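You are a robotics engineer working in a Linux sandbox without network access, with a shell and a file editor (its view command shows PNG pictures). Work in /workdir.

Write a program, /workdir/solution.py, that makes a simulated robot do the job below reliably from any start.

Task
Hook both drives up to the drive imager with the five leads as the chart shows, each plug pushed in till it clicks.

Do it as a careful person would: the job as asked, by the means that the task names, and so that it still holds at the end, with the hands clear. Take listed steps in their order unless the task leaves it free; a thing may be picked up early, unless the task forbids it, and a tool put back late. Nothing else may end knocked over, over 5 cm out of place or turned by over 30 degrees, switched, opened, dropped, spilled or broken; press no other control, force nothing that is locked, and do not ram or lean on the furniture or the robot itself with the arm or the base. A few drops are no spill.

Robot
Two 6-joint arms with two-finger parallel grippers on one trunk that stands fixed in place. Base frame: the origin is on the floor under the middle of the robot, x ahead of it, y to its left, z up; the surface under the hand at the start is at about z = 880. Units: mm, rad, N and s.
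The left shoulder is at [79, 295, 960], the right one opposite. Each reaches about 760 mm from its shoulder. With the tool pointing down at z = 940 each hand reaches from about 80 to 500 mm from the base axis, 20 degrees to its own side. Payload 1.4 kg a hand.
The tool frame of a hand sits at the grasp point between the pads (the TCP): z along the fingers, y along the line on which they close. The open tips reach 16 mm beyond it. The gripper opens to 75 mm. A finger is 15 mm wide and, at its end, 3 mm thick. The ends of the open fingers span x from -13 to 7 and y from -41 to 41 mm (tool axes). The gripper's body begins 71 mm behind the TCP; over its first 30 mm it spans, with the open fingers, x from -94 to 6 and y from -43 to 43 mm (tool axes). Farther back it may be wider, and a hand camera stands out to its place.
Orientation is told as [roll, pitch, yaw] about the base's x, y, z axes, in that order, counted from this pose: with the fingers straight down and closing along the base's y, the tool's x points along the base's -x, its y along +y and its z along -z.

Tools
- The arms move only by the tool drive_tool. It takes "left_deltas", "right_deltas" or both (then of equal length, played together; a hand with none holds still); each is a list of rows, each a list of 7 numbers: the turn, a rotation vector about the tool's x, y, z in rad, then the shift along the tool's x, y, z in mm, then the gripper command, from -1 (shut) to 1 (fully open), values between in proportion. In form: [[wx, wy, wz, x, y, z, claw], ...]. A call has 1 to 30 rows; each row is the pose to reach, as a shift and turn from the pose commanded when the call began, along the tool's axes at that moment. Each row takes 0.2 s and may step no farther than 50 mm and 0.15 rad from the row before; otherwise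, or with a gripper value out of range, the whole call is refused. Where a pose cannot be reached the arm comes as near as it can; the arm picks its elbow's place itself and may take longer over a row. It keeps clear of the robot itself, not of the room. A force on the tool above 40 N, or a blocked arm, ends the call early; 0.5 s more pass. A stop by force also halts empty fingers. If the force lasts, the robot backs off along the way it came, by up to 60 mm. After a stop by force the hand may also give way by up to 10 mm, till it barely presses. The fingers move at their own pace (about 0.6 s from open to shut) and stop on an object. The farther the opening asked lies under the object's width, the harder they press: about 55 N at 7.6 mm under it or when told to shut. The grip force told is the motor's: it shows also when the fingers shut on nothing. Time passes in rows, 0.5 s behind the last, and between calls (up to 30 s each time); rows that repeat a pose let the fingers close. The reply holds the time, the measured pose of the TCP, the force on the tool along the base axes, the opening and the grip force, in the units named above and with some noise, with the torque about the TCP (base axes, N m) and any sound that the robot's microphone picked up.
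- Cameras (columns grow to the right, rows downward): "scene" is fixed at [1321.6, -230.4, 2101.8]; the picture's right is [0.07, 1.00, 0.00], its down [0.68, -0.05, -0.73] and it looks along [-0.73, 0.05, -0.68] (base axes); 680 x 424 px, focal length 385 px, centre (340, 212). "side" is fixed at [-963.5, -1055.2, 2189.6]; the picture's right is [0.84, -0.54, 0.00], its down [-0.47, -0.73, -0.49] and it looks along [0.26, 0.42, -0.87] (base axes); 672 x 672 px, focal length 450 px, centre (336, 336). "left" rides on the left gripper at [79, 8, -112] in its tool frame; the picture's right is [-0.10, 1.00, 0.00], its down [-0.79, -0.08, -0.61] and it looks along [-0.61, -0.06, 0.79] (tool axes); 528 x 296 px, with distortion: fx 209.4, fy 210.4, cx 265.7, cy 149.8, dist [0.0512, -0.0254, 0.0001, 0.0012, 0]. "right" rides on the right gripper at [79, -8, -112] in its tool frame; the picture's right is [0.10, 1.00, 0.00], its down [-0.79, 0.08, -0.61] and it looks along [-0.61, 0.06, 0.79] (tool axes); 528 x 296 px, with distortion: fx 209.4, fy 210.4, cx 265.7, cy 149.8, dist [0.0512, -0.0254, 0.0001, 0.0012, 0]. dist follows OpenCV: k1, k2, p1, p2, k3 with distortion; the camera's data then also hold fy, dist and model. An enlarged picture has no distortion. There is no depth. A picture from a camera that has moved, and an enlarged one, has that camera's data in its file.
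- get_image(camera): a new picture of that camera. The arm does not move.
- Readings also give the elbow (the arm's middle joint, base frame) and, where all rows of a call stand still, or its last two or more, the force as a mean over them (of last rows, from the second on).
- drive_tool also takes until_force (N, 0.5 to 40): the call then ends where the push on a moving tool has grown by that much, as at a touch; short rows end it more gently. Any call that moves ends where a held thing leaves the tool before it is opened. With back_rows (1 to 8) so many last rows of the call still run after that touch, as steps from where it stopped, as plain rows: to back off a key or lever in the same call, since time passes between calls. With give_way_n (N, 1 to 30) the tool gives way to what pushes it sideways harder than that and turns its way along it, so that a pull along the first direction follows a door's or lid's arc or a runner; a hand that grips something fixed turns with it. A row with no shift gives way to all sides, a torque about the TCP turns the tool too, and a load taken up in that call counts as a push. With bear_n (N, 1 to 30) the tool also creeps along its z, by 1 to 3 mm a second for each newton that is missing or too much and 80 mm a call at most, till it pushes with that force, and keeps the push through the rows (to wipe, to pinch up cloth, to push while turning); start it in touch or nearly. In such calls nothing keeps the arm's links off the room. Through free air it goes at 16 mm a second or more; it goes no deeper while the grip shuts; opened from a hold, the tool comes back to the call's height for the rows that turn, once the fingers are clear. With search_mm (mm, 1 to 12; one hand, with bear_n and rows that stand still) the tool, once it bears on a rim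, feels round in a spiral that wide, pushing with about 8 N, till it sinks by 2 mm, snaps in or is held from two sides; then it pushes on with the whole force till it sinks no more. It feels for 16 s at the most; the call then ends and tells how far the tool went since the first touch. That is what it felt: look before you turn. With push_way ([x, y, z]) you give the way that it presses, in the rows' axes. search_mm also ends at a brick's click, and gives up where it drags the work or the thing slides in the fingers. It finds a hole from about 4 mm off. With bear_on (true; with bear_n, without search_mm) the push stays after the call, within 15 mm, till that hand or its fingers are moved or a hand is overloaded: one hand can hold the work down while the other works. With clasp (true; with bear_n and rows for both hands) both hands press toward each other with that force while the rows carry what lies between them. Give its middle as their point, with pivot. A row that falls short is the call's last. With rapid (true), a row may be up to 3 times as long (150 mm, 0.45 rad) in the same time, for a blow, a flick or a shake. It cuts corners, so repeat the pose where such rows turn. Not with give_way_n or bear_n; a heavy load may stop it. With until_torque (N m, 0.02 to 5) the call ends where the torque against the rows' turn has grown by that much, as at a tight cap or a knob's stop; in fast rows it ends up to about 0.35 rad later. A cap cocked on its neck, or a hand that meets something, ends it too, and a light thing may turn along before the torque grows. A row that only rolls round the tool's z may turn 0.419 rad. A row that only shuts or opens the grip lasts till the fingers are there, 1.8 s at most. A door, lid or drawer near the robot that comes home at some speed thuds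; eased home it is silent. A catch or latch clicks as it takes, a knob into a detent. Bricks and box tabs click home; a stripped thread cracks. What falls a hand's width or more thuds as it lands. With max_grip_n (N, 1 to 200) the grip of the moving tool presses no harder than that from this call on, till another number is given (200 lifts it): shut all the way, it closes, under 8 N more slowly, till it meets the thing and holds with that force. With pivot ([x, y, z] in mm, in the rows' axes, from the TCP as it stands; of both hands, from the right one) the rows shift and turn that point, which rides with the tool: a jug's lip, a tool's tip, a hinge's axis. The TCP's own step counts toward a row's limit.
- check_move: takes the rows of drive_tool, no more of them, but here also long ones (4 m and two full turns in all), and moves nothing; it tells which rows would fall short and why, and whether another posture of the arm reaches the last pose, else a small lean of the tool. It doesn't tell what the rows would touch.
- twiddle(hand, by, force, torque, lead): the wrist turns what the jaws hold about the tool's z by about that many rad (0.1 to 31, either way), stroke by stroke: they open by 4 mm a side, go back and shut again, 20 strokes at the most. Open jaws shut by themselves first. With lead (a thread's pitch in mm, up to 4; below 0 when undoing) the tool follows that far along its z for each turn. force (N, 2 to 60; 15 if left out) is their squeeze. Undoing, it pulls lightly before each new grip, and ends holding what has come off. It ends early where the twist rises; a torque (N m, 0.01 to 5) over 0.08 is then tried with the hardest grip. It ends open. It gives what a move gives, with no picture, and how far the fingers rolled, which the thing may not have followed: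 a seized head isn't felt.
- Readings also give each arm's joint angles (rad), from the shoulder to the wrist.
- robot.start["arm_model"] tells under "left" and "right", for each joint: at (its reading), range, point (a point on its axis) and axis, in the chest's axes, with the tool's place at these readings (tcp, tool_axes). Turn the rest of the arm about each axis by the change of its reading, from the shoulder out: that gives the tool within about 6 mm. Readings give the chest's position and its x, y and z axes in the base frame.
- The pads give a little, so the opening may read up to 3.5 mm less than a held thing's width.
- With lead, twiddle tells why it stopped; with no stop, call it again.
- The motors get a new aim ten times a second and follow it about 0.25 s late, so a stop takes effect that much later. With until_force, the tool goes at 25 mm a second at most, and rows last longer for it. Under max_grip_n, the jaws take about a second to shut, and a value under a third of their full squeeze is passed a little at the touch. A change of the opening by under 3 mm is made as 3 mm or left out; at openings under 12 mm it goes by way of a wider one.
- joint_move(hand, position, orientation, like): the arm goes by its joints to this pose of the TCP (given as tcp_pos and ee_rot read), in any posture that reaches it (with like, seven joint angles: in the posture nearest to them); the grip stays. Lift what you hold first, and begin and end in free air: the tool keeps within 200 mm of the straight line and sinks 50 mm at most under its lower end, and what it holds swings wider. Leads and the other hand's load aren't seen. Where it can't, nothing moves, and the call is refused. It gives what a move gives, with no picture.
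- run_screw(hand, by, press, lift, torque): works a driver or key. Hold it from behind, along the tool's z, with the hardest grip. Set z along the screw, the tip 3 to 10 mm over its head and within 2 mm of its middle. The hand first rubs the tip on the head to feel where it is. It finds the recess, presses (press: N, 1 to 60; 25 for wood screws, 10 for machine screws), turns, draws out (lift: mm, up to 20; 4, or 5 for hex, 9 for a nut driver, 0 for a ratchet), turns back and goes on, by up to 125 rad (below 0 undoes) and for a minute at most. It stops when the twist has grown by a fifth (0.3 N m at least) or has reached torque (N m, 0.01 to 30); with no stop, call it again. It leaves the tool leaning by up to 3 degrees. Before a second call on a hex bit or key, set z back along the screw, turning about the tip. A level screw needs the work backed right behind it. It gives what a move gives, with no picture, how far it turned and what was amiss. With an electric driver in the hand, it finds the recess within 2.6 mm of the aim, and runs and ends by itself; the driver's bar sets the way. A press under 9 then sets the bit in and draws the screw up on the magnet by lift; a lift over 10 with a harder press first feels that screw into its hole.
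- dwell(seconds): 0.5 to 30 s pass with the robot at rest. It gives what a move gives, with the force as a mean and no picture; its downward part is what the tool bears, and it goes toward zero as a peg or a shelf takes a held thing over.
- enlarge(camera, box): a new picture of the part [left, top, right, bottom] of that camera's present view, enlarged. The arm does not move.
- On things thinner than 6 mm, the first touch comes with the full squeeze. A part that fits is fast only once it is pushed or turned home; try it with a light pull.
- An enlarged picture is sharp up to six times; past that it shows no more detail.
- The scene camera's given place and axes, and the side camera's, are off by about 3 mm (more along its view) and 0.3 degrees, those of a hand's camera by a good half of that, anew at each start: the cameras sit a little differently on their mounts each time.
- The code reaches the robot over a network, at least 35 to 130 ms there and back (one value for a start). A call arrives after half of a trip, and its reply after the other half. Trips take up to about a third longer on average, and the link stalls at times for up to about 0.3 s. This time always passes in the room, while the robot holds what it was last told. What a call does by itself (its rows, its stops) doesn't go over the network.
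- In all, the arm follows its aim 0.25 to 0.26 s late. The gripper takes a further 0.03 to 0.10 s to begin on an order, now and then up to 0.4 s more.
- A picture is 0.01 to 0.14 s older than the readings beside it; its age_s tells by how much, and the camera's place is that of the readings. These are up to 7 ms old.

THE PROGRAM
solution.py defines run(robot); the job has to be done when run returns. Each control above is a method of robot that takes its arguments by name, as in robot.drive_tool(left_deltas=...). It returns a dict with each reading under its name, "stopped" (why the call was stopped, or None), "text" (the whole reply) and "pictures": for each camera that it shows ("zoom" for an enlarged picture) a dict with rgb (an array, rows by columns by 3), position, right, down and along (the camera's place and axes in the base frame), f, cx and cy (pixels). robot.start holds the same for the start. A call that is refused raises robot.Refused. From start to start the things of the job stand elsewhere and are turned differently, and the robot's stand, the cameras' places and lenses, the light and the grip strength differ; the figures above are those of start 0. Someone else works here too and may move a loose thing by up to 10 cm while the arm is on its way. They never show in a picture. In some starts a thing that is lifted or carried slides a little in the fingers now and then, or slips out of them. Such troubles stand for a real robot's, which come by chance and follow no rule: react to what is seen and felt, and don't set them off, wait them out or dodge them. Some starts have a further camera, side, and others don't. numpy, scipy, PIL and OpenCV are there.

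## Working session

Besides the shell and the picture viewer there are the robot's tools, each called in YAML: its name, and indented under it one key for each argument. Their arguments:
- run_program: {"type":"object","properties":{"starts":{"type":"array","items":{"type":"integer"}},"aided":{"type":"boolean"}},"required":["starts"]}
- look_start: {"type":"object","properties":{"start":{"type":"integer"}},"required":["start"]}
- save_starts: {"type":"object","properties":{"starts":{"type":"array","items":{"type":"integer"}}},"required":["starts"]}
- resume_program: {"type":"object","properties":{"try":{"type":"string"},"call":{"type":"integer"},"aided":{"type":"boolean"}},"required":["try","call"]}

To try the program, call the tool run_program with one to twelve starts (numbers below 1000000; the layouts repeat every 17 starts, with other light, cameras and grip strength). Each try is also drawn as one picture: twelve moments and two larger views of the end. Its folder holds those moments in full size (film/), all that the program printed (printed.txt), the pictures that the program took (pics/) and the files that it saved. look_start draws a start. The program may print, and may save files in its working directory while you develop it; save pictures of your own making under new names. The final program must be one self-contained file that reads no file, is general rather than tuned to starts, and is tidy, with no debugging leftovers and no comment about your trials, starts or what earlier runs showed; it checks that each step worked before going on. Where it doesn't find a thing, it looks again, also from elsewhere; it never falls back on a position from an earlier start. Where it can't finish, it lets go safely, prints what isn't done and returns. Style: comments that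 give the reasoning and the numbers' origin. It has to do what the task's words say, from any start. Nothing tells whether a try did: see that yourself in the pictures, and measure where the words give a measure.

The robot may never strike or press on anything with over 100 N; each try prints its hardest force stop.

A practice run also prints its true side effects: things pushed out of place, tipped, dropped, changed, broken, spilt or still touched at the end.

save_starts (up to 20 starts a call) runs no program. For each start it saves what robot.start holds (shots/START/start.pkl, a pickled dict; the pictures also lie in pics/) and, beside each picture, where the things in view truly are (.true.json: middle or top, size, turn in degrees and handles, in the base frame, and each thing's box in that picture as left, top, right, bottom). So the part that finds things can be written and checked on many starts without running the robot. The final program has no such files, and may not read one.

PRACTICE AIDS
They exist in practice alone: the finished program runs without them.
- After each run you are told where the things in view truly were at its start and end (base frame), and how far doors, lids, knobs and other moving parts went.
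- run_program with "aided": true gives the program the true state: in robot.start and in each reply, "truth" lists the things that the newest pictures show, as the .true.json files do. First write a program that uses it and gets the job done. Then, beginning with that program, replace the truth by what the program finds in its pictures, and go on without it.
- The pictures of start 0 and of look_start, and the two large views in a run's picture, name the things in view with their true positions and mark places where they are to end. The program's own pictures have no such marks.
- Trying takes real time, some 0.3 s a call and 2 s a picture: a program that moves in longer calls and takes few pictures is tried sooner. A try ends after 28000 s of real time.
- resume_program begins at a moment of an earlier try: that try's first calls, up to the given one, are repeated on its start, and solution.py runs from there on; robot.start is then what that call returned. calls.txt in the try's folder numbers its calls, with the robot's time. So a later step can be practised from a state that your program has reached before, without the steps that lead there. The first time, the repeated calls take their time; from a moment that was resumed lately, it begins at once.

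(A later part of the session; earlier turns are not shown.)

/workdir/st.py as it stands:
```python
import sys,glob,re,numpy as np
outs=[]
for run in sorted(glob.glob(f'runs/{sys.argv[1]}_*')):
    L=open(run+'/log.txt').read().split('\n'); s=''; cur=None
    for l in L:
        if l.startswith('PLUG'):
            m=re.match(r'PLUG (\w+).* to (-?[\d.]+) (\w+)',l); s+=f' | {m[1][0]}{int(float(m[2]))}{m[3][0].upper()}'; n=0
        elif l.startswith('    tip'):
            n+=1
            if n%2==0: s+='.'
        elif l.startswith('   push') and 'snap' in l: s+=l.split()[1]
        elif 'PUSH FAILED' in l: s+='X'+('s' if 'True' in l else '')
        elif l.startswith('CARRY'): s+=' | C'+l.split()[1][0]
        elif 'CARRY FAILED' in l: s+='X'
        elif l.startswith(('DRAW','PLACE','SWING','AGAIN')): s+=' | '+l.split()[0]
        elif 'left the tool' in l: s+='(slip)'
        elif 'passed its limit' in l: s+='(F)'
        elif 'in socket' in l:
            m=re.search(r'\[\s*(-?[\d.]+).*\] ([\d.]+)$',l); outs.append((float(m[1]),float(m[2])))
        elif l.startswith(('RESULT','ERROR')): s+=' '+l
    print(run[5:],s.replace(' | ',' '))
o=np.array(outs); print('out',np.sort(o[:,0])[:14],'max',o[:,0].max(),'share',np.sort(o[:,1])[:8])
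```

run_program:
  starts: [51,52,55,56,57,58,59,61,62,63,64,65]

```text
start 51: the program ran to its end; ended at 659 s after 484 calls; force stops 0; side effects: none; picture: runs/040_start51/film.png
truly, at the start (base frame, mm): red data lead middle [343.0, -98.0, 743.0]; red data plug middle [401.0, -21.0, 745.0], turned -54.0 degrees; red data plug middle [434.0, -66.0, 745.0], turned -54.0 degrees; yellow power lead middle [353.0, 335.0, 743.0]; yellow power plug middle [445.0, 365.0, 745.0], turned -89.0 degrees; yellow power plug middle [446.0, 309.0, 745.0], turned -89.0 degrees; green serial lead middle [287.0, 84.0, 743.0]; green serial plug middle [383.0, 95.0, 745.0], turned -100.0 degrees; green serial plug middle [373.0, 40.0, 745.0], turned -100.0 degrees; yellow power lead middle [618.0, -260.0, 743.0]; yellow power plug middle [686.0, -191.0, 745.0], turned -61.0 degrees; yellow power plug middle [713.0, -240.0, 745.0], turned -61.0 degrees; blue data lead middle [309.0, 179.0, 743.0]; blue data plug middle [401.0, 209.0, 745.0], turned -89.0 degrees; blue data plug middle [402.0, 153.0, 745.0], turned -89.0 degrees
truly, at the end (base frame, mm): red data lead middle [382.0, 192.0, 758.0]; red data plug middle [466.0, 275.0, 776.0], turned -89.0 degrees; red data plug middle [466.0, 108.0, 776.0], turned -91.0 degrees; yellow power lead middle [382.0, 234.0, 760.0]; yellow power plug middle [466.0, 314.0, 776.0], turned -90.0 degrees; yellow power plug middle [466.0, 155.0, 776.0], turned -91.0 degrees; green serial lead middle [384.0, 155.0, 757.0]; green serial plug middle [466.0, 242.0, 775.0], turned -90.0 degrees; green serial plug middle [466.0, 68.0, 775.0], turned -90.0 degrees; yellow power lead middle [380.0, -51.0, 758.0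]; yellow power plug middle [466.0, 20.0, 776.0], turned -90.0 degrees; yellow power plug middle [466.0, -120.0, 776.0], turned -90.0 degrees; blue data lead middle [378.0, -95.0, 759.0]; blue data plug middle [466.0, -27.0, 776.0], turned -90.0 degrees; blue data plug middle [466.0, -164.0, 775.0], turned -90.0 degrees
All ten plugs are home.

start 52: the program ran to its end; ended at 834 s after 602 calls; force stops 0; side effects: none; picture: runs/040_start52/film.png
truly, at the start (base frame, mm): red data lead middle [283.0, -25.0, 743.0]; red data plug middle [379.0, -31.0, 745.0], turned -110.0 degrees; red data plug middle [359.0, -84.0, 745.0], turned -110.0 degrees; yellow power lead middle [358.0, 404.0, 743.0]; yellow power plug middle [449.0, 370.0, 745.0], turned -127.0 degrees; yellow power plug middle [415.0, 325.0, 745.0], turned -127.0 degrees; green serial lead middle [287.0, 68.0, 743.0]; green serial plug middle [379.0, 98.0, 745.0], turned -88.0 degrees; green serial plug middle [380.0, 42.0, 745.0], turned -88.0 degrees; yellow power lead middle [463.0, -304.0, 743.0]; yellow power plug middle [556.0, -278.0, 745.0], turned -91.0 degrees; yellow power plug middle [555.0, -334.0, 745.0], turned -91.0 degrees; blue data lead middle [286.0, 173.0, 743.0]; blue data plug middle [379.0, 197.0, 745.0], turned -92.0 degrees; blue data plug middle [377.0, 141.0, 745.0], turned -92.0 degrees
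truly, at the end (base frame, mm): red data lead middle [383.0, 194.0, 758.0]; red data plug middle [466.0, 275.0, 776.0], turned -90.0 degrees; red data plug middle [466.0, 108.0, 776.0], turned -91.0 degrees; yellow power lead middle [382.0, 235.0, 758.0]; yellow power plug middle [466.0, 314.0, 776.0], turned -90.0 degrees; yellow power plug middle [466.0, 155.0, 776.0], turned -91.0 degrees; green serial lead middle [384.0, 155.0, 757.0]; green serial plug middle [466.0, 242.0, 776.0], turned -90.0 degrees; green serial plug middle [466.0, 68.0, 776.0], turned -90.0 degrees; yellow power lead middle [380.0, -50.0, 758.0]; yellow power plug middle [466.0, 20.0, 776.0], turned -90.0 degrees; yellow power plug middle [466.0, -120.0, 776.0], turned -90.0 degrees; blue data lead middle [378.0, -94.0, 759.0]; blue data plug middle [466.0, -27.0, 776.0], turned -89.0 degrees; blue data plug middle [466.0, -164.0, 776.0], turned -91.0 degrees
All ten plugs are home.

start 55: the program ran to its end; ended at 668 s after 480 calls; force stops 0; side effects: none; picture: runs/040_start55/film.png
truly, at the start (base frame, mm): red data lead middle [333.0, -168.0, 743.0]; red data plug middle [406.0, -105.0, 745.0], turned -66.0 degrees; red data plug middle [428.0, -156.0, 745.0], turned -66.0 degrees; yellow power lead middle [431.0, 407.0, 743.0]; yellow power plug middle [527.0, 398.0, 745.0], turned -112.0 degrees; yellow power plug middle [506.0, 346.0, 745.0], turned -112.0 degrees; green serial lead middle [297.0, -6.0, 743.0]; green serial plug middle [368.0, 59.0, 745.0], turned -64.0 degrees; green serial plug middle [393.0, 9.0, 745.0], turned -64.0 degrees; yellow power lead middle [353.0, -267.0, 743.0]; yellow power plug middle [434.0, -215.0, 745.0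], turned -74.0 degrees; yellow power plug middle [449.0, -268.0, 745.0], turned -74.0 degrees; blue data lead middle [281.0, 162.0, 743.0]; blue data plug middle [378.0, 169.0, 745.0], turned -103.0 degrees; blue data plug middle [366.0, 115.0, 745.0], turned -103.0 degrees; laser printer middle [540.0, -870.0, 1005.0], turned 0.0 degrees
truly, at the end (base frame, mm): red data lead middle [382.0, 141.0, 760.0]; red data plug middle [466.0, 225.0, 776.0], turned -89.0 degrees; red data plug middle [466.0, 58.0, 776.0], turned -91.0 degrees; yellow power lead middle [380.0, 184.0, 761.0]; yellow power plug middle [466.0, 264.0, 776.0], turned -90.0 degrees; yellow power plug middle [466.0, 105.0, 776.0], turned -90.0 degrees; green serial lead middle [383.0, 105.0, 759.0]; green serial plug middle [466.0, 192.0, 776.0], turned -90.0 degrees; green serial plug middle [466.0, 18.0, 776.0], turned -92.0 degrees; yellow power lead middle [379.0, -100.0, 759.0]; yellow power plug middle [466.0, -30.0, 776.0], turned -90.0 degrees; yellow power plug middle [466.0, -170.0, 776.0], turned -90.0 degrees; blue data lead middle [377.0, -144.0, 765.0]; blue data plug middle [466.0, -77.0, 776.0], turned -90.0 degrees; blue data plug middle [466.0, -214.0, 776.0], turned -91.0 degrees; plug-in power module middle [320.0, 573.0, 763.0], turned -90.0 degrees
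All ten plugs are home.

start 56: the program ran to its end; ended at 721 s after 522 calls; force stops 0; side effects: none; picture: runs/040_start56/film.png
truly, at the start (base frame, mm): red data lead middle [304.0, -79.0, 743.0]; red data plug middle [400.0, -95.0, 745.0], turned -115.0 degrees; red data plug middle [375.0, -141.0, 745.0], turned -115.0 degrees; yellow power lead middle [401.0, 318.0, 743.0]; yellow power plug middle [475.0, 380.0, 745.0], turned -67.0 degrees; yellow power plug middle [497.0, 329.0, 745.0], turned -67.0 degrees; green serial lead middle [312.0, -8.0, 768.0]; green serial plug middle [392.0, 18.0, 746.0], turned -42.0 degrees; green serial plug middle [404.0, -30.0, 749.0], turned -15.0 degrees; yellow power lead middle [630.0, -330.0, 743.0]; yellow power plug middle [674.0, -238.0, 745.0], turned -70.0 degrees; yellow power plug middle [693.0, -291.0, 745.0], turned -70.0 degrees; blue data lead middle [336.0, 96.0, 743.0]; blue data plug middle [432.0, 105.0, 745.0], turned -101.0 degrees; blue data plug middle [421.0, 50.0, 745.0], turned -101.0 degrees; plug-in power module middle [320.0, 523.0, 763.0], turned -90.0 degrees
truly, at the end (base frame, mm): red data lead middle [382.0, 91.0, 760.0]; red data plug middle [466.0, 175.0, 776.0], turned -90.0 degrees; red data plug middle [466.0, 8.0, 776.0], turned -91.0 degrees; yellow power lead middle [381.0, 134.0, 760.0]; yellow power plug middle [466.0, 214.0, 776.0], turned -90.0 degrees; yellow power plug middle [466.0, 55.0, 776.0], turned -90.0 degrees; green serial lead middle [383.0, 56.0, 758.0]; green serial plug middle [466.0, 142.0, 776.0], turned -90.0 degrees; green serial plug middle [466.0, -32.0, 776.0], turned -90.0 degrees; yellow power lead middle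 [388.0, -173.0, 759.0]; yellow power plug middle [466.0, -80.0, 775.0], turned -90.0 degrees; yellow power plug middle [466.0, -220.0, 776.0], turned -90.0 degrees; blue data lead middle [378.0, -194.0, 759.0]; blue data plug middle [466.0, -127.0, 776.0], turned -90.0 degrees; blue data plug middle [466.0, -264.0, 776.0], turned -91.0 degrees; plug-in power module middle [320.0, 523.0, 763.0], turned -90.0 degrees
All ten plugs are home.

start 57: the program ran to its end; ended at 711 s after 505 calls; force stops 0; side effects: none; picture: runs/040_start57/film.png
truly, at the start (base frame, mm): red data lead middle [331.0, -267.0, 743.0]; red data plug middle [403.0, -203.0, 745.0], turned -65.0 degrees; red data plug middle [427.0, -254.0, 745.0], turned -65.0 degrees; yellow power lead middle [420.0, 253.0, 743.0]; yellow power plug middle [483.0, 327.0, 745.0], turned -57.0 degrees; yellow power plug middle [513.0, 280.0, 745.0], turned -57.0 degrees; green serial lead middle [332.0, -66.0, 743.0]; green serial plug middle [428.0, -74.0, 745.0], turned -112.0 degrees; green serial plug middle [407.0, -126.0, 745.0], turned -112.0 degrees; yellow power lead middle [424.0, -422.0, 743.0]; yellow power plug middle [521.0, -416.0, 745.0], turned -103.0 degrees; yellow power plug middle [508.0, -470.0, 745.0], turned -103.0 degrees; blue data lead middle [337.0, 50.0, 743.0]; blue data plug middle [433.0, 40.0, 745.0], turned -113.0 degrees; blue data plug middle [412.0, -12.0, 745.0], turned -113.0 degrees; plug-in power module middle [320.0, 473.0, 763.0], turned -90.0 degrees
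truly, at the end (base frame, mm): red data lead middle [382.0, 41.0, 758.0]; red data plug middle [466.0, 125.0, 775.0], turned -90.0 degrees; red data plug middle [466.0, -42.0, 776.0], turned -91.0 degrees; yellow power lead middle [381.0, 84.0, 758.0]; yellow power plug middle [466.0, 164.0, 775.0], turned -90.0 degrees; yellow power plug middle [466.0, 5.0, 776.0], turned -90.0 degrees; green serial lead middle [383.0, 5.0, 757.0]; green serial plug middle [466.0, 92.0, 776.0], turned -89.0 degrees; green serial plug middle [465.0, -82.0, 775.0], turned -91.0 degrees; yellow power lead middle [379.0, -200.0, 758.0]; yellow power plug middle [466.0, -130.0, 776.0], turned -90.0 degrees; yellow power plug middle [466.0, -270.0, 776.0], turned -90.0 degrees; blue data lead middle [378.0, -245.0, 760.0]; blue data plug middle [466.0, -177.0, 776.0], turned -89.0 degrees; blue data plug middle [466.0, -314.0, 776.0], turned -90.0 degrees; plug-in power module middle [320.0, 473.0, 763.0], turned -90.0 degrees
All ten plugs are home.

start 58: the program ran to its end; ended at 623 s after 451 calls; force stops 0; side effects: none; picture: runs/040_start58/film.png
truly, at the start (base frame, mm): red data lead middle [341.0, -49.0, 743.0]; red data plug middle [436.0, -64.0, 745.0], turned -116.0 degrees; red data plug middle [411.0, -115.0, 745.0], turned -116.0 degrees; yellow power lead middle [478.0, 474.0, 743.0]; yellow power plug middle [570.0, 445.0, 745.0], turned -124.0 degrees; yellow power plug middle [539.0, 399.0, 745.0], turned -124.0 degrees; green serial lead middle [316.0, 59.0, 743.0]; green serial plug middle [411.0, 41.0, 745.0], turned -118.0 degrees; green serial plug middle [385.0, -9.0, 745.0], turned -118.0 degrees; yellow power lead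 middle [598.0, -301.0, 743.0]; yellow power plug middle [694.0, -275.0, 745.0], turned -99.0 degrees; yellow power plug middle [685.0, -330.0, 745.0], turned -99.0 degrees; blue data lead middle [341.0, 158.0, 743.0]; blue data plug middle [437.0, 146.0, 745.0], turned -114.0 degrees; blue data plug middle [414.0, 94.0, 745.0], turned -114.0 degrees; plug-in power module middle [320.0, 573.0, 763.0], turned -90.0 degrees
truly, at the end (base frame, mm): red data lead middle [382.0, 141.0, 760.0]; red data plug middle [466.0, 225.0, 776.0], turned -89.0 degrees; red data plug middle [466.0, 58.0, 776.0], turned -91.0 degrees; yellow power lead middle [381.0, 185.0, 760.0]; yellow power plug middle [466.0, 264.0, 775.0], turned -90.0 degrees; yellow power plug middle [466.0, 105.0, 775.0], turned -90.0 degrees; green serial lead middle [383.0, 105.0, 759.0]; green serial plug middle [466.0, 192.0, 775.0], turned -90.0 degrees; green serial plug middle [466.0, 18.0, 776.0], turned -91.0 degrees; yellow power lead middle [379.0, -93.0, 761.0]; yellow power plug middle [466.0, -170.0, 776.0], turned 90.0 degrees; yellow power plug middle [466.0, -30.0, 776.0], turned 91.0 degrees; blue data lead middle [378.0, -145.0, 761.0]; blue data plug middle [466.0, -77.0, 776.0], turned -90.0 degrees; blue data plug middle [466.0, -214.0, 776.0], turned -90.0 degrees; plug-in power module middle [320.0, 573.0, 763.0], turned -90.0 degrees
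All ten plugs are home.

start 59: the program ran to its end; ended at 658 s after 483 calls; force stops 1, the hardest at 40 N; side effects: none; picture: runs/040_start59/film.png
truly, at the start (base frame, mm): red data lead middle [285.0, -96.0, 743.0]; red data plug middle [380.0, -84.0, 745.0], turned -100.0 degrees; red data plug middle [371.0, -139.0, 745.0], turned -100.0 degrees; yellow power lead middle [393.0, 377.0, 743.0]; yellow power plug middle [465.0, 442.0, 745.0], turned -65.0 degrees; yellow power plug middle [489.0, 391.0, 745.0], turned -65.0 degrees; green serial lead middle [309.0, 32.0, 743.0]; green serial plug middle [403.0, 49.0, 745.0], turned -96.0 degrees; green serial plug middle [397.0, -6.0, 745.0], turned -96.0 degrees; yellow power lead middle [495.0, -385.0, 743.0]; yellow power plug middle [565.0, -318.0, 745.0], turned -63.0 degrees; yellow power plug middle [590.0, -367.0, 745.0], turned -63.0 degrees; blue data lead middle [297.0, 144.0, 743.0]; blue data plug middle [392.0, 158.0, 745.0], turned -99.0 degrees; blue data plug middle [384.0, 103.0, 745.0], turned -99.0 degrees
truly, at the end (base frame, mm): red data lead middle [383.0, 141.0, 759.0]; red data plug middle [466.0, 225.0, 776.0], turned -90.0 degrees; red data plug middle [466.0, 58.0, 776.0], turned -91.0 degrees; yellow power lead middle [380.0, 185.0, 761.0]; yellow power plug middle [466.0, 264.0, 776.0], turned -91.0 degrees; yellow power plug middle [466.0, 105.0, 776.0], turned -90.0 degrees; green serial lead middle [384.0, 106.0, 758.0]; green serial plug middle [466.0, 192.0, 776.0], turned -90.0 degrees; green serial plug middle [466.0, 18.0, 776.0], turned -91.0 degrees; yellow power lead middle [379.0, -99.0, 760.0]; yellow power plug middle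 [466.0, -30.0, 776.0], turned -90.0 degrees; yellow power plug middle [466.0, -170.0, 776.0], turned -90.0 degrees; blue data lead middle [378.0, -145.0, 761.0]; blue data plug middle [466.0, -77.0, 776.0], turned -90.0 degrees; blue data plug middle [466.0, -214.0, 776.0], turned -90.0 degrees; plug-in power module middle [320.0, 573.0, 763.0], turned -90.0 degrees
All ten plugs are home.

start 61: the program ran to its end; ended at 871 s after 678 calls; force stops 2, the hardest at 40 N; side effects: none; picture: runs/040_start61/film.png
truly, at the start (base frame, mm): red data lead middle [313.0, -162.0, 743.0]; red data plug middle [401.0, -122.0, 745.0], turned -82.0 degrees; red data plug middle [409.0, -177.0, 745.0], turned -82.0 degrees; yellow power lead middle [457.0, 339.0, 743.0]; yellow power plug middle [552.0, 354.0, 745.0], turned -98.0 degrees; yellow power plug middle [545.0, 299.0, 745.0], turned -98.0 degrees; green serial lead middle [344.0, -50.0, 743.0]; green serial plug middle [433.0, -14.0, 745.0], turned -84.0 degrees; green serial plug middle [438.0, -69.0, 745.0], turned -84.0 degrees; yellow power lead middle [650.0, -325.0, 743.0]; yellow power plug middle [747.0, -295.0, 745.0], turned -118.0 degrees; yellow power plug middle [721.0, -345.0, 745.0], turned -118.0 degrees; blue data lead middle [381.0, 152.0, 743.0]; blue data plug middle [478.0, 147.0, 745.0], turned -110.0 degrees; blue data plug middle [459.0, 94.0, 745.0], turned -110.0 degrees; plug-in power module middle [370.0, 523.0, 763.0], turned -90.0 degrees
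truly, at the end (base frame, mm): red data lead middle [431.0, 91.0, 763.0]; red data plug middle [516.0, 174.0, 776.0], turned -89.0 degrees; red data plug middle [516.0, 8.0, 776.0], turned -91.0 degrees; yellow power lead middle [430.0, 135.0, 763.0]; yellow power plug middle [516.0, 214.0, 776.0], turned -90.0 degrees; yellow power plug middle [516.0, 55.0, 776.0], turned -91.0 degrees; green serial lead middle [437.0, 47.0, 769.0]; green serial plug middle [516.0, 142.0, 775.0], turned -89.0 degrees; green serial plug middle [516.0, -32.0, 776.0], turned -90.0 degrees; yellow power lead middle [440.0, -126.0, 761.0]; yellow power plug middle [516.0, -220.0, 775.0], turned 90.0 degrees; yellow power plug middle [516.0, -80.0, 776.0], turned 91.0 degrees; blue data lead middle [429.0, -195.0, 759.0]; blue data plug middle [516.0, -127.0, 776.0], turned -89.0 degrees; blue data plug middle [516.0, -264.0, 776.0], turned -90.0 degrees; plug-in power module middle [370.0, 523.0, 763.0], turned -90.0 degrees
All ten plugs are home.

start 62: the program ran to its end; ended at 616 s after 459 calls; force stops 0; side effects: none; picture: runs/040_start62/film.png
truly, at the start (base frame, mm): red data lead middle [347.0, -117.0, 743.0]; red data plug middle [426.0, -62.0, 745.0], turned -73.0 degrees; red data plug middle [443.0, -116.0, 745.0], turned -73.0 degrees; yellow power lead middle [453.0, 338.0, 743.0]; yellow power plug middle [525.0, 402.0, 745.0], turned -65.0 degrees; yellow power plug middle [548.0, 351.0, 745.0], turned -65.0 degrees; green serial lead middle [324.0, 62.0, 743.0]; green serial plug middle [416.0, 34.0, 745.0], turned -124.0 degrees; green serial plug middle [385.0, -12.0, 745.0], turned -123.0 degrees; yellow power lead middle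 [488.0, -351.0, 743.0]; yellow power plug middle [569.0, -298.0, 745.0], turned -73.0 degrees; yellow power plug middle [585.0, -351.0, 745.0], turned -73.0 degrees; blue data lead middle [293.0, 80.0, 744.0]; blue data plug middle [358.0, 151.0, 745.0], turned -58.0 degrees; blue data plug middle [387.0, 104.0, 746.0], turned -60.0 degrees; laser printer cord middle [584.0, -616.0, 937.0]
truly, at the end (base frame, mm): red data lead middle [382.0, 141.0, 760.0]; red data plug middle [466.0, 225.0, 776.0], turned -90.0 degrees; red data plug middle [466.0, 58.0, 776.0], turned -91.0 degrees; yellow power lead middle [381.0, 184.0, 761.0]; yellow power plug middle [466.0, 264.0, 776.0], turned -90.0 degrees; yellow power plug middle [466.0, 105.0, 776.0], turned -90.0 degrees; green serial lead middle [383.0, 105.0, 759.0]; green serial plug middle [466.0, 192.0, 776.0], turned -90.0 degrees; green serial plug middle [466.0, 18.0, 776.0], turned -91.0 degrees; yellow power lead middle [379.0, -102.0, 758.0]; yellow power plug middle [466.0, -31.0, 776.0], turned -89.0 degrees; yellow power plug middle [466.0, -170.0, 776.0], turned -90.0 degrees; blue data lead middle [378.0, -145.0, 759.0]; blue data plug middle [466.0, -77.0, 776.0], turned -89.0 degrees; blue data plug middle [466.0, -214.0, 776.0], turned -90.0 degrees; plug-in power module middle [320.0, 573.0, 763.0], turned -90.0 degrees
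All ten plugs are home.

start 63: the program ran to its end; ended at 690 s after 487 calls; force stops 0; side effects: none; picture: runs/040_start63/film.png
truly, at the start (base frame, mm): red data lead middle [321.0, -119.0, 743.0]; red data plug middle [393.0, -54.0, 745.0], turned -65.0 degrees; red data plug middle [417.0, -105.0, 745.0], turned -65.0 degrees; yellow power lead middle [580.0, 410.0, 743.0]; yellow power plug middle [674.0, 390.0, 745.0], turned -119.0 degrees; yellow power plug middle [647.0, 341.0, 745.0], turned -119.0 degrees; green serial lead middle [339.0, 31.0, 743.0]; green serial plug middle [434.0, 43.0, 745.0], turned -99.0 degrees; green serial plug middle [425.0, -12.0, 745.0], turned -99.0 degrees; yellow power lead middle [361.0, -298.0, 743.0]; yellow power plug middle [439.0, -241.0, 745.0], turned -70.0 degrees; yellow power plug middle [458.0, -293.0, 745.0], turned -70.0 degrees; blue data lead middle [308.0, 128.0, 743.0]; blue data plug middle [395.0, 170.0, 745.0], turned -81.0 degrees; blue data plug middle [404.0, 114.0, 745.0], turned -81.0 degrees
truly, at the end (base frame, mm): red data lead middle [382.0, 141.0, 760.0]; red data plug middle [466.0, 225.0, 776.0], turned -90.0 degrees; red data plug middle [466.0, 58.0, 776.0], turned -91.0 degrees; yellow power lead middle [380.0, 186.0, 760.0]; yellow power plug middle [466.0, 264.0, 776.0], turned -90.0 degrees; yellow power plug middle [465.0, 106.0, 775.0], turned -92.0 degrees; green serial lead middle [384.0, 105.0, 759.0]; green serial plug middle [466.0, 192.0, 776.0], turned -90.0 degrees; green serial plug middle [466.0, 18.0, 776.0], turned -90.0 degrees; yellow power lead middle [379.0, -103.0, 760.0]; yellow power plug middle [466.0, -30.0,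 776.0], turned -90.0 degrees; yellow power plug middle [465.0, -170.0, 776.0], turned -91.0 degrees; blue data lead middle [379.0, -145.0, 759.0]; blue data plug middle [466.0, -77.0, 776.0], turned -89.0 degrees; blue data plug middle [466.0, -214.0, 776.0], turned -90.0 degrees; plug-in power module middle [320.0, 573.0, 763.0], turned -90.0 degrees
All ten plugs are home.

start 64: the program ran to its end; ended at 653 s after 492 calls; force stops 0; side effects: none; picture: runs/040_start64/film.png
truly, at the start (base frame, mm): red data lead middle [316.0, -176.0, 743.0]; red data plug middle [409.0, -153.0, 745.0], turned -93.0 degrees; red data plug middle [406.0, -209.0, 745.0], turned -93.0 degrees; yellow power lead middle [631.0, 270.0, 743.0]; yellow power plug middle [713.0, 238.0, 745.0], turned -113.0 degrees; yellow power plug middle [691.0, 187.0, 745.0], turned -113.0 degrees; green serial lead middle [297.0, -45.0, 743.0]; green serial plug middle [393.0, -33.0, 745.0], turned -99.0 degrees; green serial plug middle [383.0, -88.0, 745.0], turned -100.0 degrees; yellow power lead middle [411.0, -402.0, 743.0]; yellow power plug middle [496.0, -357.0, 745.0], turned -79.0 degrees; yellow power plug middle [507.0, -412.0, 745.0], turned -79.0 degrees; blue data lead middle [338.0, 34.0, 743.0]; blue data plug middle [431.0, 60.0, 745.0], turned -90.0 degrees; blue data plug middle [430.0, 4.0, 745.0], turned -91.0 degrees; hook-up chart middle [743.0, -163.0, 873.0], turned -88.0 degrees
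truly, at the end (base frame, mm): red data lead middle [382.0, 91.0, 761.0]; red data plug middle [466.0, 175.0, 776.0], turned -89.0 degrees; red data plug middle [466.0, 8.0, 776.0], turned -90.0 degrees; yellow power lead middle [382.0, 146.0, 761.0]; yellow power plug middle [466.0, 214.0, 776.0], turned -90.0 degrees; yellow power plug middle [466.0, 55.0, 776.0], turned -90.0 degrees; green serial lead middle [383.0, 55.0, 760.0]; green serial plug middle [466.0, 142.0, 776.0], turned -90.0 degrees; green serial plug middle [466.0, -32.0, 776.0], turned -91.0 degrees; yellow power lead middle [379.0, -151.0, 758.0]; yellow power plug middle [466.0, -80.0, 776.0], turned -90.0 degrees; yellow power plug middle [466.0, -220.0, 776.0], turned -90.0 degrees; blue data lead middle [378.0, -195.0, 761.0]; blue data plug middle [466.0, -127.0, 776.0], turned -90.0 degrees; blue data plug middle [466.0, -264.0, 776.0], turned -90.0 degrees; plug-in power module middle [320.0, 523.0, 763.0], turned -90.0 degrees
All ten plugs are home.

start 65: the program ran to its end; ended at 697 s after 515 calls; force stops 0; side effects: none; picture: runs/040_start65/film.png
truly, at the start (base frame, mm): red data lead middle [303.0, -152.0, 743.0]; red data plug middle [394.0, -120.0, 745.0], turned -87.0 degrees; red data plug middle [396.0, -176.0, 745.0], turned -87.0 degrees; yellow power lead middle [534.0, 341.0, 743.0]; yellow power plug middle [621.0, 383.0, 745.0], turned -81.0 degrees; yellow power plug middle [630.0, 328.0, 745.0], turned -81.0 degrees; green serial lead middle [347.0, -21.0, 743.0]; green serial plug middle [440.0, 3.0, 745.0], turned -92.0 degrees; green serial plug middle [438.0, -53.0, 745.0], turned -92.0 degrees; yellow power lead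 middle [484.0, -412.0, 743.0]; yellow power plug middle [577.0, -387.0, 745.0], turned -92.0 degrees; yellow power plug middle [575.0, -443.0, 745.0], turned -92.0 degrees; blue data lead middle [348.0, 123.0, 743.0]; blue data plug middle [439.0, 153.0, 745.0], turned -88.0 degrees; blue data plug middle [441.0, 97.0, 745.0], turned -88.0 degrees; plug-in power module middle [320.0, 523.0, 763.0], turned -90.0 degrees
truly, at the end (base frame, mm): red data lead middle [382.0, 92.0, 759.0]; red data plug middle [466.0, 175.0, 776.0], turned -90.0 degrees; red data plug middle [466.0, 9.0, 776.0], turned -92.0 degrees; yellow power lead middle [382.0, 134.0, 759.0]; yellow power plug middle [466.0, 214.0, 776.0], turned -90.0 degrees; yellow power plug middle [466.0, 55.0, 776.0], turned -91.0 degrees; green serial lead middle [383.0, 54.0, 758.0]; green serial plug middle [465.0, 142.0, 776.0], turned -89.0 degrees; green serial plug middle [466.0, -32.0, 776.0], turned -90.0 degrees; yellow power lead middle [378.0, -151.0, 763.0]; yellow power plug middle [466.0, -80.0, 777.0], turned -90.0 degrees; yellow power plug middle [466.0, -220.0, 776.0], turned -90.0 degrees; blue data lead middle [377.0, -195.0, 763.0]; blue data plug middle [466.0, -127.0, 776.0], turned -90.0 degrees; blue data plug middle [466.0, -264.0, 776.0], turned -90.0 degrees; plug-in power module middle [320.0, 523.0, 763.0], turned -90.0 degrees
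All ten plugs are home.
```

```bash
cd /workdir && cp solution.py sol_040.py && rm -rf src_040 && cp -r src src_040 && python3 st.py 039; python3 st.py 040; grep -h "over the edge" runs/039_*/log.txt runs/040_*/log.txt | sort | uniq -c | sort -k5 -n | tail; grep -hE "RESYNC (MOVED|REFUSED)|FELL SHORT|ERROR|REFUSED|OUT OF" runs/039_*/log.txt runs/040_*/log.txt | cut -c1-150 | head -30
```

```text
039_start54  Cg Cb g3L..26 g177L.26 Cr r43L.32 r210L.18 Cy y90L.32 y249L.32 CyX CyX Cb Cy y-185R..26 y-45R.32 b-92R.26 b-229R.18 RESULT []
039_start60  Cr Cb Cr g177L.32 g3L.26 r43L..18 r210L.26 Cy y90L..32 y249L.32 Cy y-185R..26 y-45R.26 b-92R.18 b-229R.26 RESULT []
out [-1.1 -1.1 -1.1 -1.1 -0.5 -0.4 -0.4 -0.3 -0.3 -0.2 -0.1 -0.1 -0.1 -0.1] max 0.3 share [0.81 0.81 0.82 0.82 0.82 0.82 0.82 0.82]
040_start51  Cb g177L.26 g3L.32 Cy Cy Cr r43L.18 r210L.32 y90L.26 y249L..26 Cy y-185R.32 y-45R.26 b-92R.18 b-229R..26 RESULT []
040_start52  Cb g177L.26 g3L.32 Cy Cy Cy Cr r43L...26 DRAW DRAW DRAW DRAW r210L.18 y90L.26 y249L.32 Cy y-45R.32 y-185R....32 b-92R.26 b-229R.18 RESULT []
040_start55  Cr Cy Cb g3R..26 g177L.26 r43L.18 r210L.18 Cy y90L.32 y249L.26 y-185R.26 y-45R..26 b-92RX b-92R.26 b-229R.26 RESULT []
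040_start56  Cb Cy CgX Cr g3LX g177L..26 g3L..26 r43L..18 r210L.26 y90L.26 y249L.32 Cy y-45R.26 y-185R.26 b-92R.26 b-229R.18 RESULT []
040_start57  Cy Cr Cy Cb g177L.32 g3L..26 r43L.26 r210L.....26 y90L.26 y249L...32 y-185R...32 y-45R.32 b-92R.26 b-229R.26 RESULT []
040_start58  Cb Cr g177L.26 g3R..18 r43L.18 r210L.18 Cy y90L.32 y249L.32 Cy y-185R.26 y-45R.26 b-92R.26 b-229R.18 RESULT []
040_start59  Cb g177L.26 g3L.(F)32 Cr Cr r43L.26 r210L.26 Cy y90L..32 y249L.32 Cy y-45R..26 y-185R.26 b-92R.18 b-229R.18 RESULT []
040_start61  Cb g177L.32 g3R.....18 Cr r43L.18 r210L.26 Cy y90L.32 y249L..32 Cy y-185R.....32 y-45R.(F)38 b-92R.18 b-229R.18 AGAIN(F) SWING DRAW g3L..18 RESULT []
040_start62  Cb g177L.26 g3R.26 Cy Cr r43L..26 r210L.26 y90L.32 y249L.26 Cy y-45R.26 y-185R.32 b-92R.18 b-229R.26 RESULT []
040_start63  Cr Cy Cb g177L.32 g3L.32 r43L.26 r210L.26 Cy y90L.32 y249L.26 y-185R.....38 y-45R.32 b-92R.26 b-229R.26 RESULT []
040_start64  Cb g177L.26 g3R...32 Cr r43L..32 r210L.26 Cy y90L.32 y249L.32 Cy y-45R..32 y-185R..32 b-92R.32 b-229R.26 RESULT []
040_start65  Cb g3R..26 g177L.26 Cr r43L..18 r210L.26 Cy y90L.26 y249L.32 Cy y-45R...26 y-185R..32 b-92R.18 b-229R.26 AGAIN RESULT []
out [-3.1 -1.8 -1.4 -1.4 -1.2 -1.2 -1.  -0.9 -0.9 -0.8 -0.8 -0.8 -0.7 -0.7] max 2.2 share [0.1  0.28 0.44 0.6  0.76 0.78 0.79 0.79]
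     63    over the edge 0
      1    over the edge 37
RESYNC MOVED 7.731752712031072 None
```

```bash
cd /workdir && grep -n "" runs/040_start61/log.txt | grep -v "cal fit" | awk '/PLUG green/{c++} c==2' | head -60 | cut -c1-170; echo ......; grep -v "cal fit" runs/040_start61/log.txt | awk '/in socket blue -229/{p=1} p' | cut -c1-190 | head -70
```

```text
49:PLUG green [-85.9  -8.3   5.7] ypr [-62.3  -0.1  -3.1] to 3 right tilt 0.5
51:   hover [-86.5  -8.8   6.9] ypr [-62.3  -0.1  -0.7] 0.8969072164948454
52:    short 3.0 [0.42 0.68] F [ 0.7  0.3 -1. ]
53:    short -0.9 [-0.08  1.35] F [-0.5 -0.6  0.9]
54:83    down right [-89.8  -1.3  18. ] [-62.2 -28.8  -0. ] cmd-read [ 0.3 -0.3 -2.6] dq [-2  4  2 -7 -2  0] F [-0.5 -0.6  0.9] M [0.01 0.03 0.02] w 22.6 0.1  
55:84    shut right [-91.8  -2.4  17.6] [-61.9 -28.9  -0.4] cmd-read [ 2.3  0.8 -2.1] dq [-3  8 -6 -7 -2  1] F [-0.2 -0.2 -0.5] M [-0.01  0.03  0.  ] w 10.9 55.9  
56:    in hand [-0.5 -0.4 12.5] ypr [-180.   -28.9 -179.5] 0.8
59:    tip [-16.1   4.9   1.9] ypr [ 0.3 -0.1 -0.1] miss [ 5.6  -5.94] aim [0.  0.7] tcp [483.5 -20.8 795.8]
60:    in hand [-0.5 -0.  12.1] ypr [-180.   -28.9 -179.3] 0.87
63:    tip [0.2 2.  1.6] ypr [ 0.2 -0.3 -0. ] miss [2.02 1.35] aim [0.  0.7] tcp [502.2 -25.8 795.6]
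64:    in hand [-0.3  0.2 11.8] ypr [-179.8  -29.1  179.6] 0.76
67:    tip [-14.3   1.    3.8] ypr [-0.  -0.4 -0.5] miss [ 1.62 -2.98] aim [-1.41 -0.24] tcp [486.2 -25.7 796.6]
68:    in hand [-0.3  0.3 11.9] ypr [ 179.8  -28.9 -179.6] 0.74
71:    tip [-0.2 -3.3 -3.8] ypr [ 0.3 -0.1 -0.3] miss [-3.26 -4.16] aim [-1.41 -0.24] tcp [502.1 -31.1 790.2]
72:    in hand [-0.4  0.4 12. ] ypr [ 179.8  -29.1 -179.7] 0.82
75:    tip [-12.1   0.4   8.3] ypr [-0.  -0.7 -0.2] miss [0.84 2.54] aim [0.87 2.56] tcp [488.2 -26.4 801.1]
76:    in hand [-0.4  0.4 12. ] ypr [ 179.9  -29.  -179.4] 0.86
79:    tip [-0.   1.   2.9] ypr [ 0.2 -0.2 -0. ] miss [1.01 2.54] aim [0.87 2.56] tcp [502.2 -26.6 796.9]
80:    in hand [-0.5  0.4 12.1] ypr [-180.   -29.   179.8] 0.79
83:    tip [-12.3   1.8   3.4] ypr [ 0.1 -0.6 -0.3] miss [ 2.34 -2.47] aim [0.16 0.78] tcp [488.2 -25.  796.6]
84:    in hand [-0.4  0.4 12. ] ypr [ 179.8  -29.1 -179.7] 0.82
87:    tip [-0.1  1.1  2.2] ypr [ 0.4 -0.3  0.3] miss [1.11 1.79] aim [0.16 0.78] tcp [502.1 -26.8 796.1]
88:    in hand [-0.3  0.4 11.8] ypr [ 179.9  -29.2 -179.7] 0.79
91:    tip [-11.7   3.9   4.4] ypr [ 0.1 -0.4  0.3] miss [ 4.4  -1.26] aim [-0.61 -0.47] tcp [488.6 -22.8 797. ]
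92:    in hand [-0.4  0.2 11.9] ypr [-179.2  -28.8 -179.2] 0.85
95:    tip [ 0.9 -0.5  0. ] ypr [-0.8 -0.4  0.5] miss [-0.49  0.12] aim [-0.61 -0.47] tcp [503.2 -27.5 794.1]
96:   push 18 snap 7.4 [-1.8  1.2  0.2]
97:   push 18 None 7.4 [-3.4 -0.4 -1.1]
98:  PUSH OK
99:===== ('source data', 'imager source data')
102:135 seen blue (-75,-249,0) (-89,-382,-34) [300, 300] | red (-119,-141,7) (-127,-86,8) [300, 120] | yellow (16,334,-8) (24,389,-8) [300, 300]
103:CARRY red [-123.7  -114.15] by left at [-250.4  -165.88] longer 186.0 lean 0.26 to 264.0 cost 130 173
105:   cord offset [-3. -4.] 0.82
106:    short 4.6 [-1.47  3.95] F [-1.7  2.2  2.1]
107:    short 4.2 [-1.67  3.67] F [ 0.5 -1.3  3.9]
108:    short 3.6 [-1.29  4.27] F [-1.9  2.7  5.1]
109:    short 3.3 [-1.38  3.76] F [-0.8  1.6  5.7]
110:    short 2.8 [-0.91  3.96] F [-1.1  3.4  6.5]
111:147    down left [-252.6 -168.    19.5] [-63.6 -14.6  -1.1] cmd-read [ -0.   -1.8 -27.5] dq [  1  46  19 -69   0   2] F [-3.   5.9 10. ] M [ 0.07 -0.12  0.03] w 21.8 
112:148    shut left [-248.6 -167.    19.9] [-63.4 -14.9  -0.6] cmd-read [ -4.1  -2.9 -27.9] dq [  6  49  15 -65 -10   3] F [-0.9  0.7  8.6] M [0.18 0.04 0.03] w 2.0 56.3
113:152    laid left [-216.9  269.5   24. ] [-89.8  -0.4   0.4] cmd-read [-1.4  2.6 -3.2] dq [-4 11  5 -7  4 -7] F [-0.1  1.  -0.3] M [-0.03  0.07  0.02] w 2.0 55.9  
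114:   over the edge 0
117:167 seen blue (-75,-249,0) (-90,-383,-34) [300, 300] | red (-96,216,-22) (-42,290,-8) [300, 300] | yellow (17,334,-7) (25,390,-8) [300, 300]
118:PLUG red [-96.7 216.    5.4] ypr [-22.6  -1.5   1.3] to 43 left tilt 0.5
120:   hover [-99.6 217.2   7.5] ypr [-22.4  -1.2  -0.1] 0.9615384615384616
121:    short 0.8 [-0.4   0.69] F [ 1.1  0.1 -0.1]
122:    short 0.1 [-0.2   0.59] F [-2.3  1.3  5.1]
123:172    down left [-106.5  220.5   19.4] [-22.6 -30.1   0.3] cmd-read [-1.   0.7 -4.8] dq [ -3  15   2 -13  -5   0] F [-2.3  1.3  5.1] M [-0.01  0.06 -0.01] w 25.0 0.0
124:173    shut left [-106.4  219.7   19.2] [-22.5 -30.    0. ] cmd-read [-1.1  1.5 -4.6] dq [ -3  13   6 -17   0   0] F [-2.1  0.2  3.2] M [-0.02  0.08  0.01] w 14.0 55.
125:    in hand [-0.8 -1.2 14.2] ypr [-179.9  -27.9 -179.9] 0.83
128:    tip [-14.1  -0.1   3.1] ypr [-0.2 -1.   0.2] miss [-1.   -3.86] aim [0.  0.7] tcp [481.8  -4.7 800. ]
129:    in hand [-1.1 -1.3 15. ] ypr [179.8 -28.3 179.6] 0.89
132:    tip [ 2.4  0.5 -0.7] ypr [ 0.5 -0.1 -0.9] miss [0.55 0.11] aim [0.  0.7] tcp [500.   -2.5 798.5]
133:   push 18 snap 9.1 [ 0.7 -1.9 -4. ]
134:   push 18 None 9.4 [ 0.6 -3.2 -1.2]
135:  PUSH OK
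137:190 seen red (-83,206,54) [300] | yellow (23,389,-8) (16,334,-8) [300, 156]
138:PLUG red [-83.5 206.9   5.3] ypr [54.2 -0.6  0. ] to 210.0 left tilt 0.5
140:   hover [-83.5 206.3   6.8] ypr [54.2  0.2  0.1] 0.941747572815534
141:    short 1.7 [0.45 1.74] F [ 0.2 -0.3  0.6]
......
   in socket blue -229.0 [ 0.2 -0.2  0.1] ypr [ 0.  -0.1  0.2] 0.92
   in socket yellow -185.0 [-0.6 -0.1  0.1] ypr [-0.1  0.6  0.2] 0.81
   in socket blue -92 [ 0.2 -0.5  0. ] ypr [ 0.6 -0.5  0.2] 0.84
   in socket yellow -45 [-0.1 -0.4  0. ] ypr [0.6 2.  0.2] 0.81
   in socket green 3 [-3.1  1.2 -0.1] ypr [-0.2 -0.7 -0.7] 0.81
RESYNC [ 1.7  -1.59  8.33] True
   in socket green 3 [-0.3 -0.2 -0. ] ypr [-0.  -1.1 -1. ] 0.86
AGAIN green 3 1.7019590634467274
    short 2.4 [ 0.55 -0.5 ] F [0.  0.1 0.3]
    short -3.8 [0.16 1.25] F [-0.4  0.   0.2]
510    shut left [-22.5   5.7  45.4] [  0.2 -28.7  -0.3] cmd-read [-0.3 -0.8 -2.7] dq [ 2  9 -7  2  2  0] F [-1.6 -0.2  1.8] M [-0.03  0.    0.03] w 10.9 56.0  
    in hand [-1.  -1.5 11.8] ypr [178.9 -26.9 178. ] 0.72
    tip [ 8.4  0.2 -0.4] ypr [ 1.  -1.9 -2.6] miss [0.63 3.11] aim [0.38 0.05] tcp [506.1 -45.7 795.4]
   push 18 None 9.9 [-0.3 -0.4 -2.6]
   push 26 None 10.8 [ 2.8 -5.1  1.1]
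   push 32 None 10.7 [ 4.2 -5.7 -1.2]
STOP stopped in row 6 (left hand): the force on the tool passed its limit at 40 N (the readings are from after the stop); the commanded pose is now the measured one
   push 38 None 10.4 [-5.3  1.5 -3.7]
STOP stopped in row 6 (left hand): the arm was blocked; the commanded pose is now the measured one
   push 44 None 11.5 [-5.2  5.5 -0.3]
RESYNC [-9.01 -6.48  1.47] False
   in socket green 3 [-1.8  0.  -0. ] ypr [ 0.8 -0.1  0.1] 0.1
   in socket green 3 [-0.1  0.5 -0. ] ypr [0.5 0.1 0. ] 0.28
   in socket red 43 [ 2.2 -0.8  0.1] ypr [-0.7 -2.  -0.6] 0.85
   in socket yellow 90 [-0.4  0.4  0. ] ypr [-1.3  1.2 -0. ] 0.81
   in socket green 177.0 [-0.8 -0.1  0. ] ypr [ 0.6 -0.   1. ] 0.88
   in socket green 177.0 [ 1.1 -0.9  0.1] ypr [ 0.7 -0.7  0.7] 0.84
   in socket red 210.0 [ 0.  -0.3  0.1] ypr [ 0.9 -0.4  0.8] 0.93
   in socket yellow 249.0 [-0.7  0.2  0.1] ypr [ 0.  -0.1 -0.4] 0.83
===== ('source serial', 'imager source serial')
550 seen 
560 seen 
565 seen 
SWING green right [-81.17  13.05] 60.51241291667435 [-210.8  141.1   21. ] ypr [-53.9   0.  180. ]
RESYNC [ 1.27  2.43 -5.39] True
   cord offset [-26.  19.] 0.84
    short 4.0 [ 1.86 -1.5 ] F [ 0.6 -1.2  0.1]
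    short 1.3 [ 1.45 -2.01] F [ 0.4 -0.6  2. ]
    short 1.1 [ 1.36 -1.91] F [0.2 0.1 2.1]
    short 0.8 [ 1.47 -2.01] F [-0.8 -0.3  3.9]
    short 0.6 [ 1.09 -1.62] F [-1.1 -0.3  6.1]
577    down right [-106.9   31.    16.6] [148.6   0.5  -0.2] cmd-read [ -0.8   0.3 -16.2] dq [ -1  35   3 -33  -7  -7] F [-1.1 -0.3  6.1] M [-0.04  0.11 -0.01] w 22.2 0.7  
578    shut right [-106.8   30.9   16.5] [148.8   0.6  -0.2] cmd-read [ -0.9   0.4 -16.1] dq [ -1  36   2 -31  -9  -5] F [-1.4 -0.7  6.5] M [-0.01  0.11 -0.02] w 2.0 56.5  
RESYNC [0.47 2.88 5.3 ] True
590 seen green (-134,76,-35) [294]
DRAW green left [-190.03  127.54] 54.0 [-214.4  146.8   26. ] ypr [124.1   0.  180. ]
   cord offset [ -3. -15.] 0.78
    short 0.9 [-1.   -0.75] F [ 0.  -0.2  0.4]
    short -0.5 [-0.8  -0.66] F [-0.2  1.3  2.5]
    short -0.7 [-0.61 -0.57] F [-1.5  0.3  3.5]
    short -1.0 [-0.61 -0.67] F [-1.   1.3  5. ]
599    down left [-193.1  111.    15. ] [-55.7  -0.2   0.2] cmd-read [-0.4  1.1 -9.4] dq [ -2  24   5 -24  -2  -5] F [-1.   1.3  5. ] M [ 0.05 -0.03 -0.03] w 22.2 0.1  
600    shut left [-191.9  110.4   15.1] [-55.7  -0.5   0.3] cmd-read [-1.6  1.7 -9.6] dq [ -1  24   5 -19  -2  -4] F [0.9 0.2 5.7] M [0.07 0.07 0.01] w 1.6 55.3  
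609 seen green (-180,90,-57) [294]
PLUG green [-180.2   90.5    5.6] ypr [-57.4  -0.3  -2.2] to 3 left tilt 0.5
   hover [-179.8   88.     5.3] ypr [-57.1  -0.2  -0.7] 0.8854166666666666
    short 0.8 [-0.43 -2.45] F [ 0.  -0.8  1. ]
    short -0.3 [-0.43 -2.16] F [-1.5  1.8  3.9]
615    down left [-184.1   91.8   17. ] [-57.1 -29.2   0. ] cmd-read [-0.8 -0.1 -3. ] dq [ 3 11 -3  0  3  2] F [-1.5  1.8  3.9] M [ 0.07 -0.05  0.01] w 22.2 0.1  
616    shut left [-182.4   92.    17. ] [-57.2 -29.1   0.5] cmd-read [-2.5 -0.3 -2.9] dq [ 3  8  2 -3 -4  3] F [0.1 0.8 0.8] M [ 0.   -0.01  0.02] w 10.9 56.0  
    in hand [ 0.2 -1.4 14.2] ypr [-179.9  -28.5  179.1] 0.75
    tip [-14.7   0.5   0.2] ypr [-0.  -0.3 -0.4] miss [-0.34 -7.19] aim [0.38 0.05] tcp [482.  -44.5 798.5]
    in hand [-0.1 -1.4 14.7] ypr [179.7 -28.4 179.7] 0.86
    tip [ 1.2 -0.2  1.2] ypr [ 0.1 -0.2  0.5] miss [-0.21  1.43] aim [0.38 0.05] tcp [499.7 -43.4 800.8]
    in hand [ 0.3 -1.4 14.2] ypr [ 179.7  -29.4 -180. ] 0.75
    tip [-10.5   1.8   1.9] ypr [0.5 0.5 0.1] miss [ 1.27 -3.44] aim [ 0.53 -0.95] tcp [485.7 -43.8 800.5]
    in hand [-0.  -1.4 14.6] ypr [179.8 -29.  179.4] 0.86
    tip [ 2.4 -0.3 -0.6] ypr [-0.2 -0.5 -0.8] miss [-0.21  0.19] aim [ 0.53 -0.95] tcp [500.6 -43.7 799.7]
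   push 18 snap 9.6 [ 1.7 -3.9 -2.1]
   push 18 None 9.7 [-2.7 -0.4  0.1]
```

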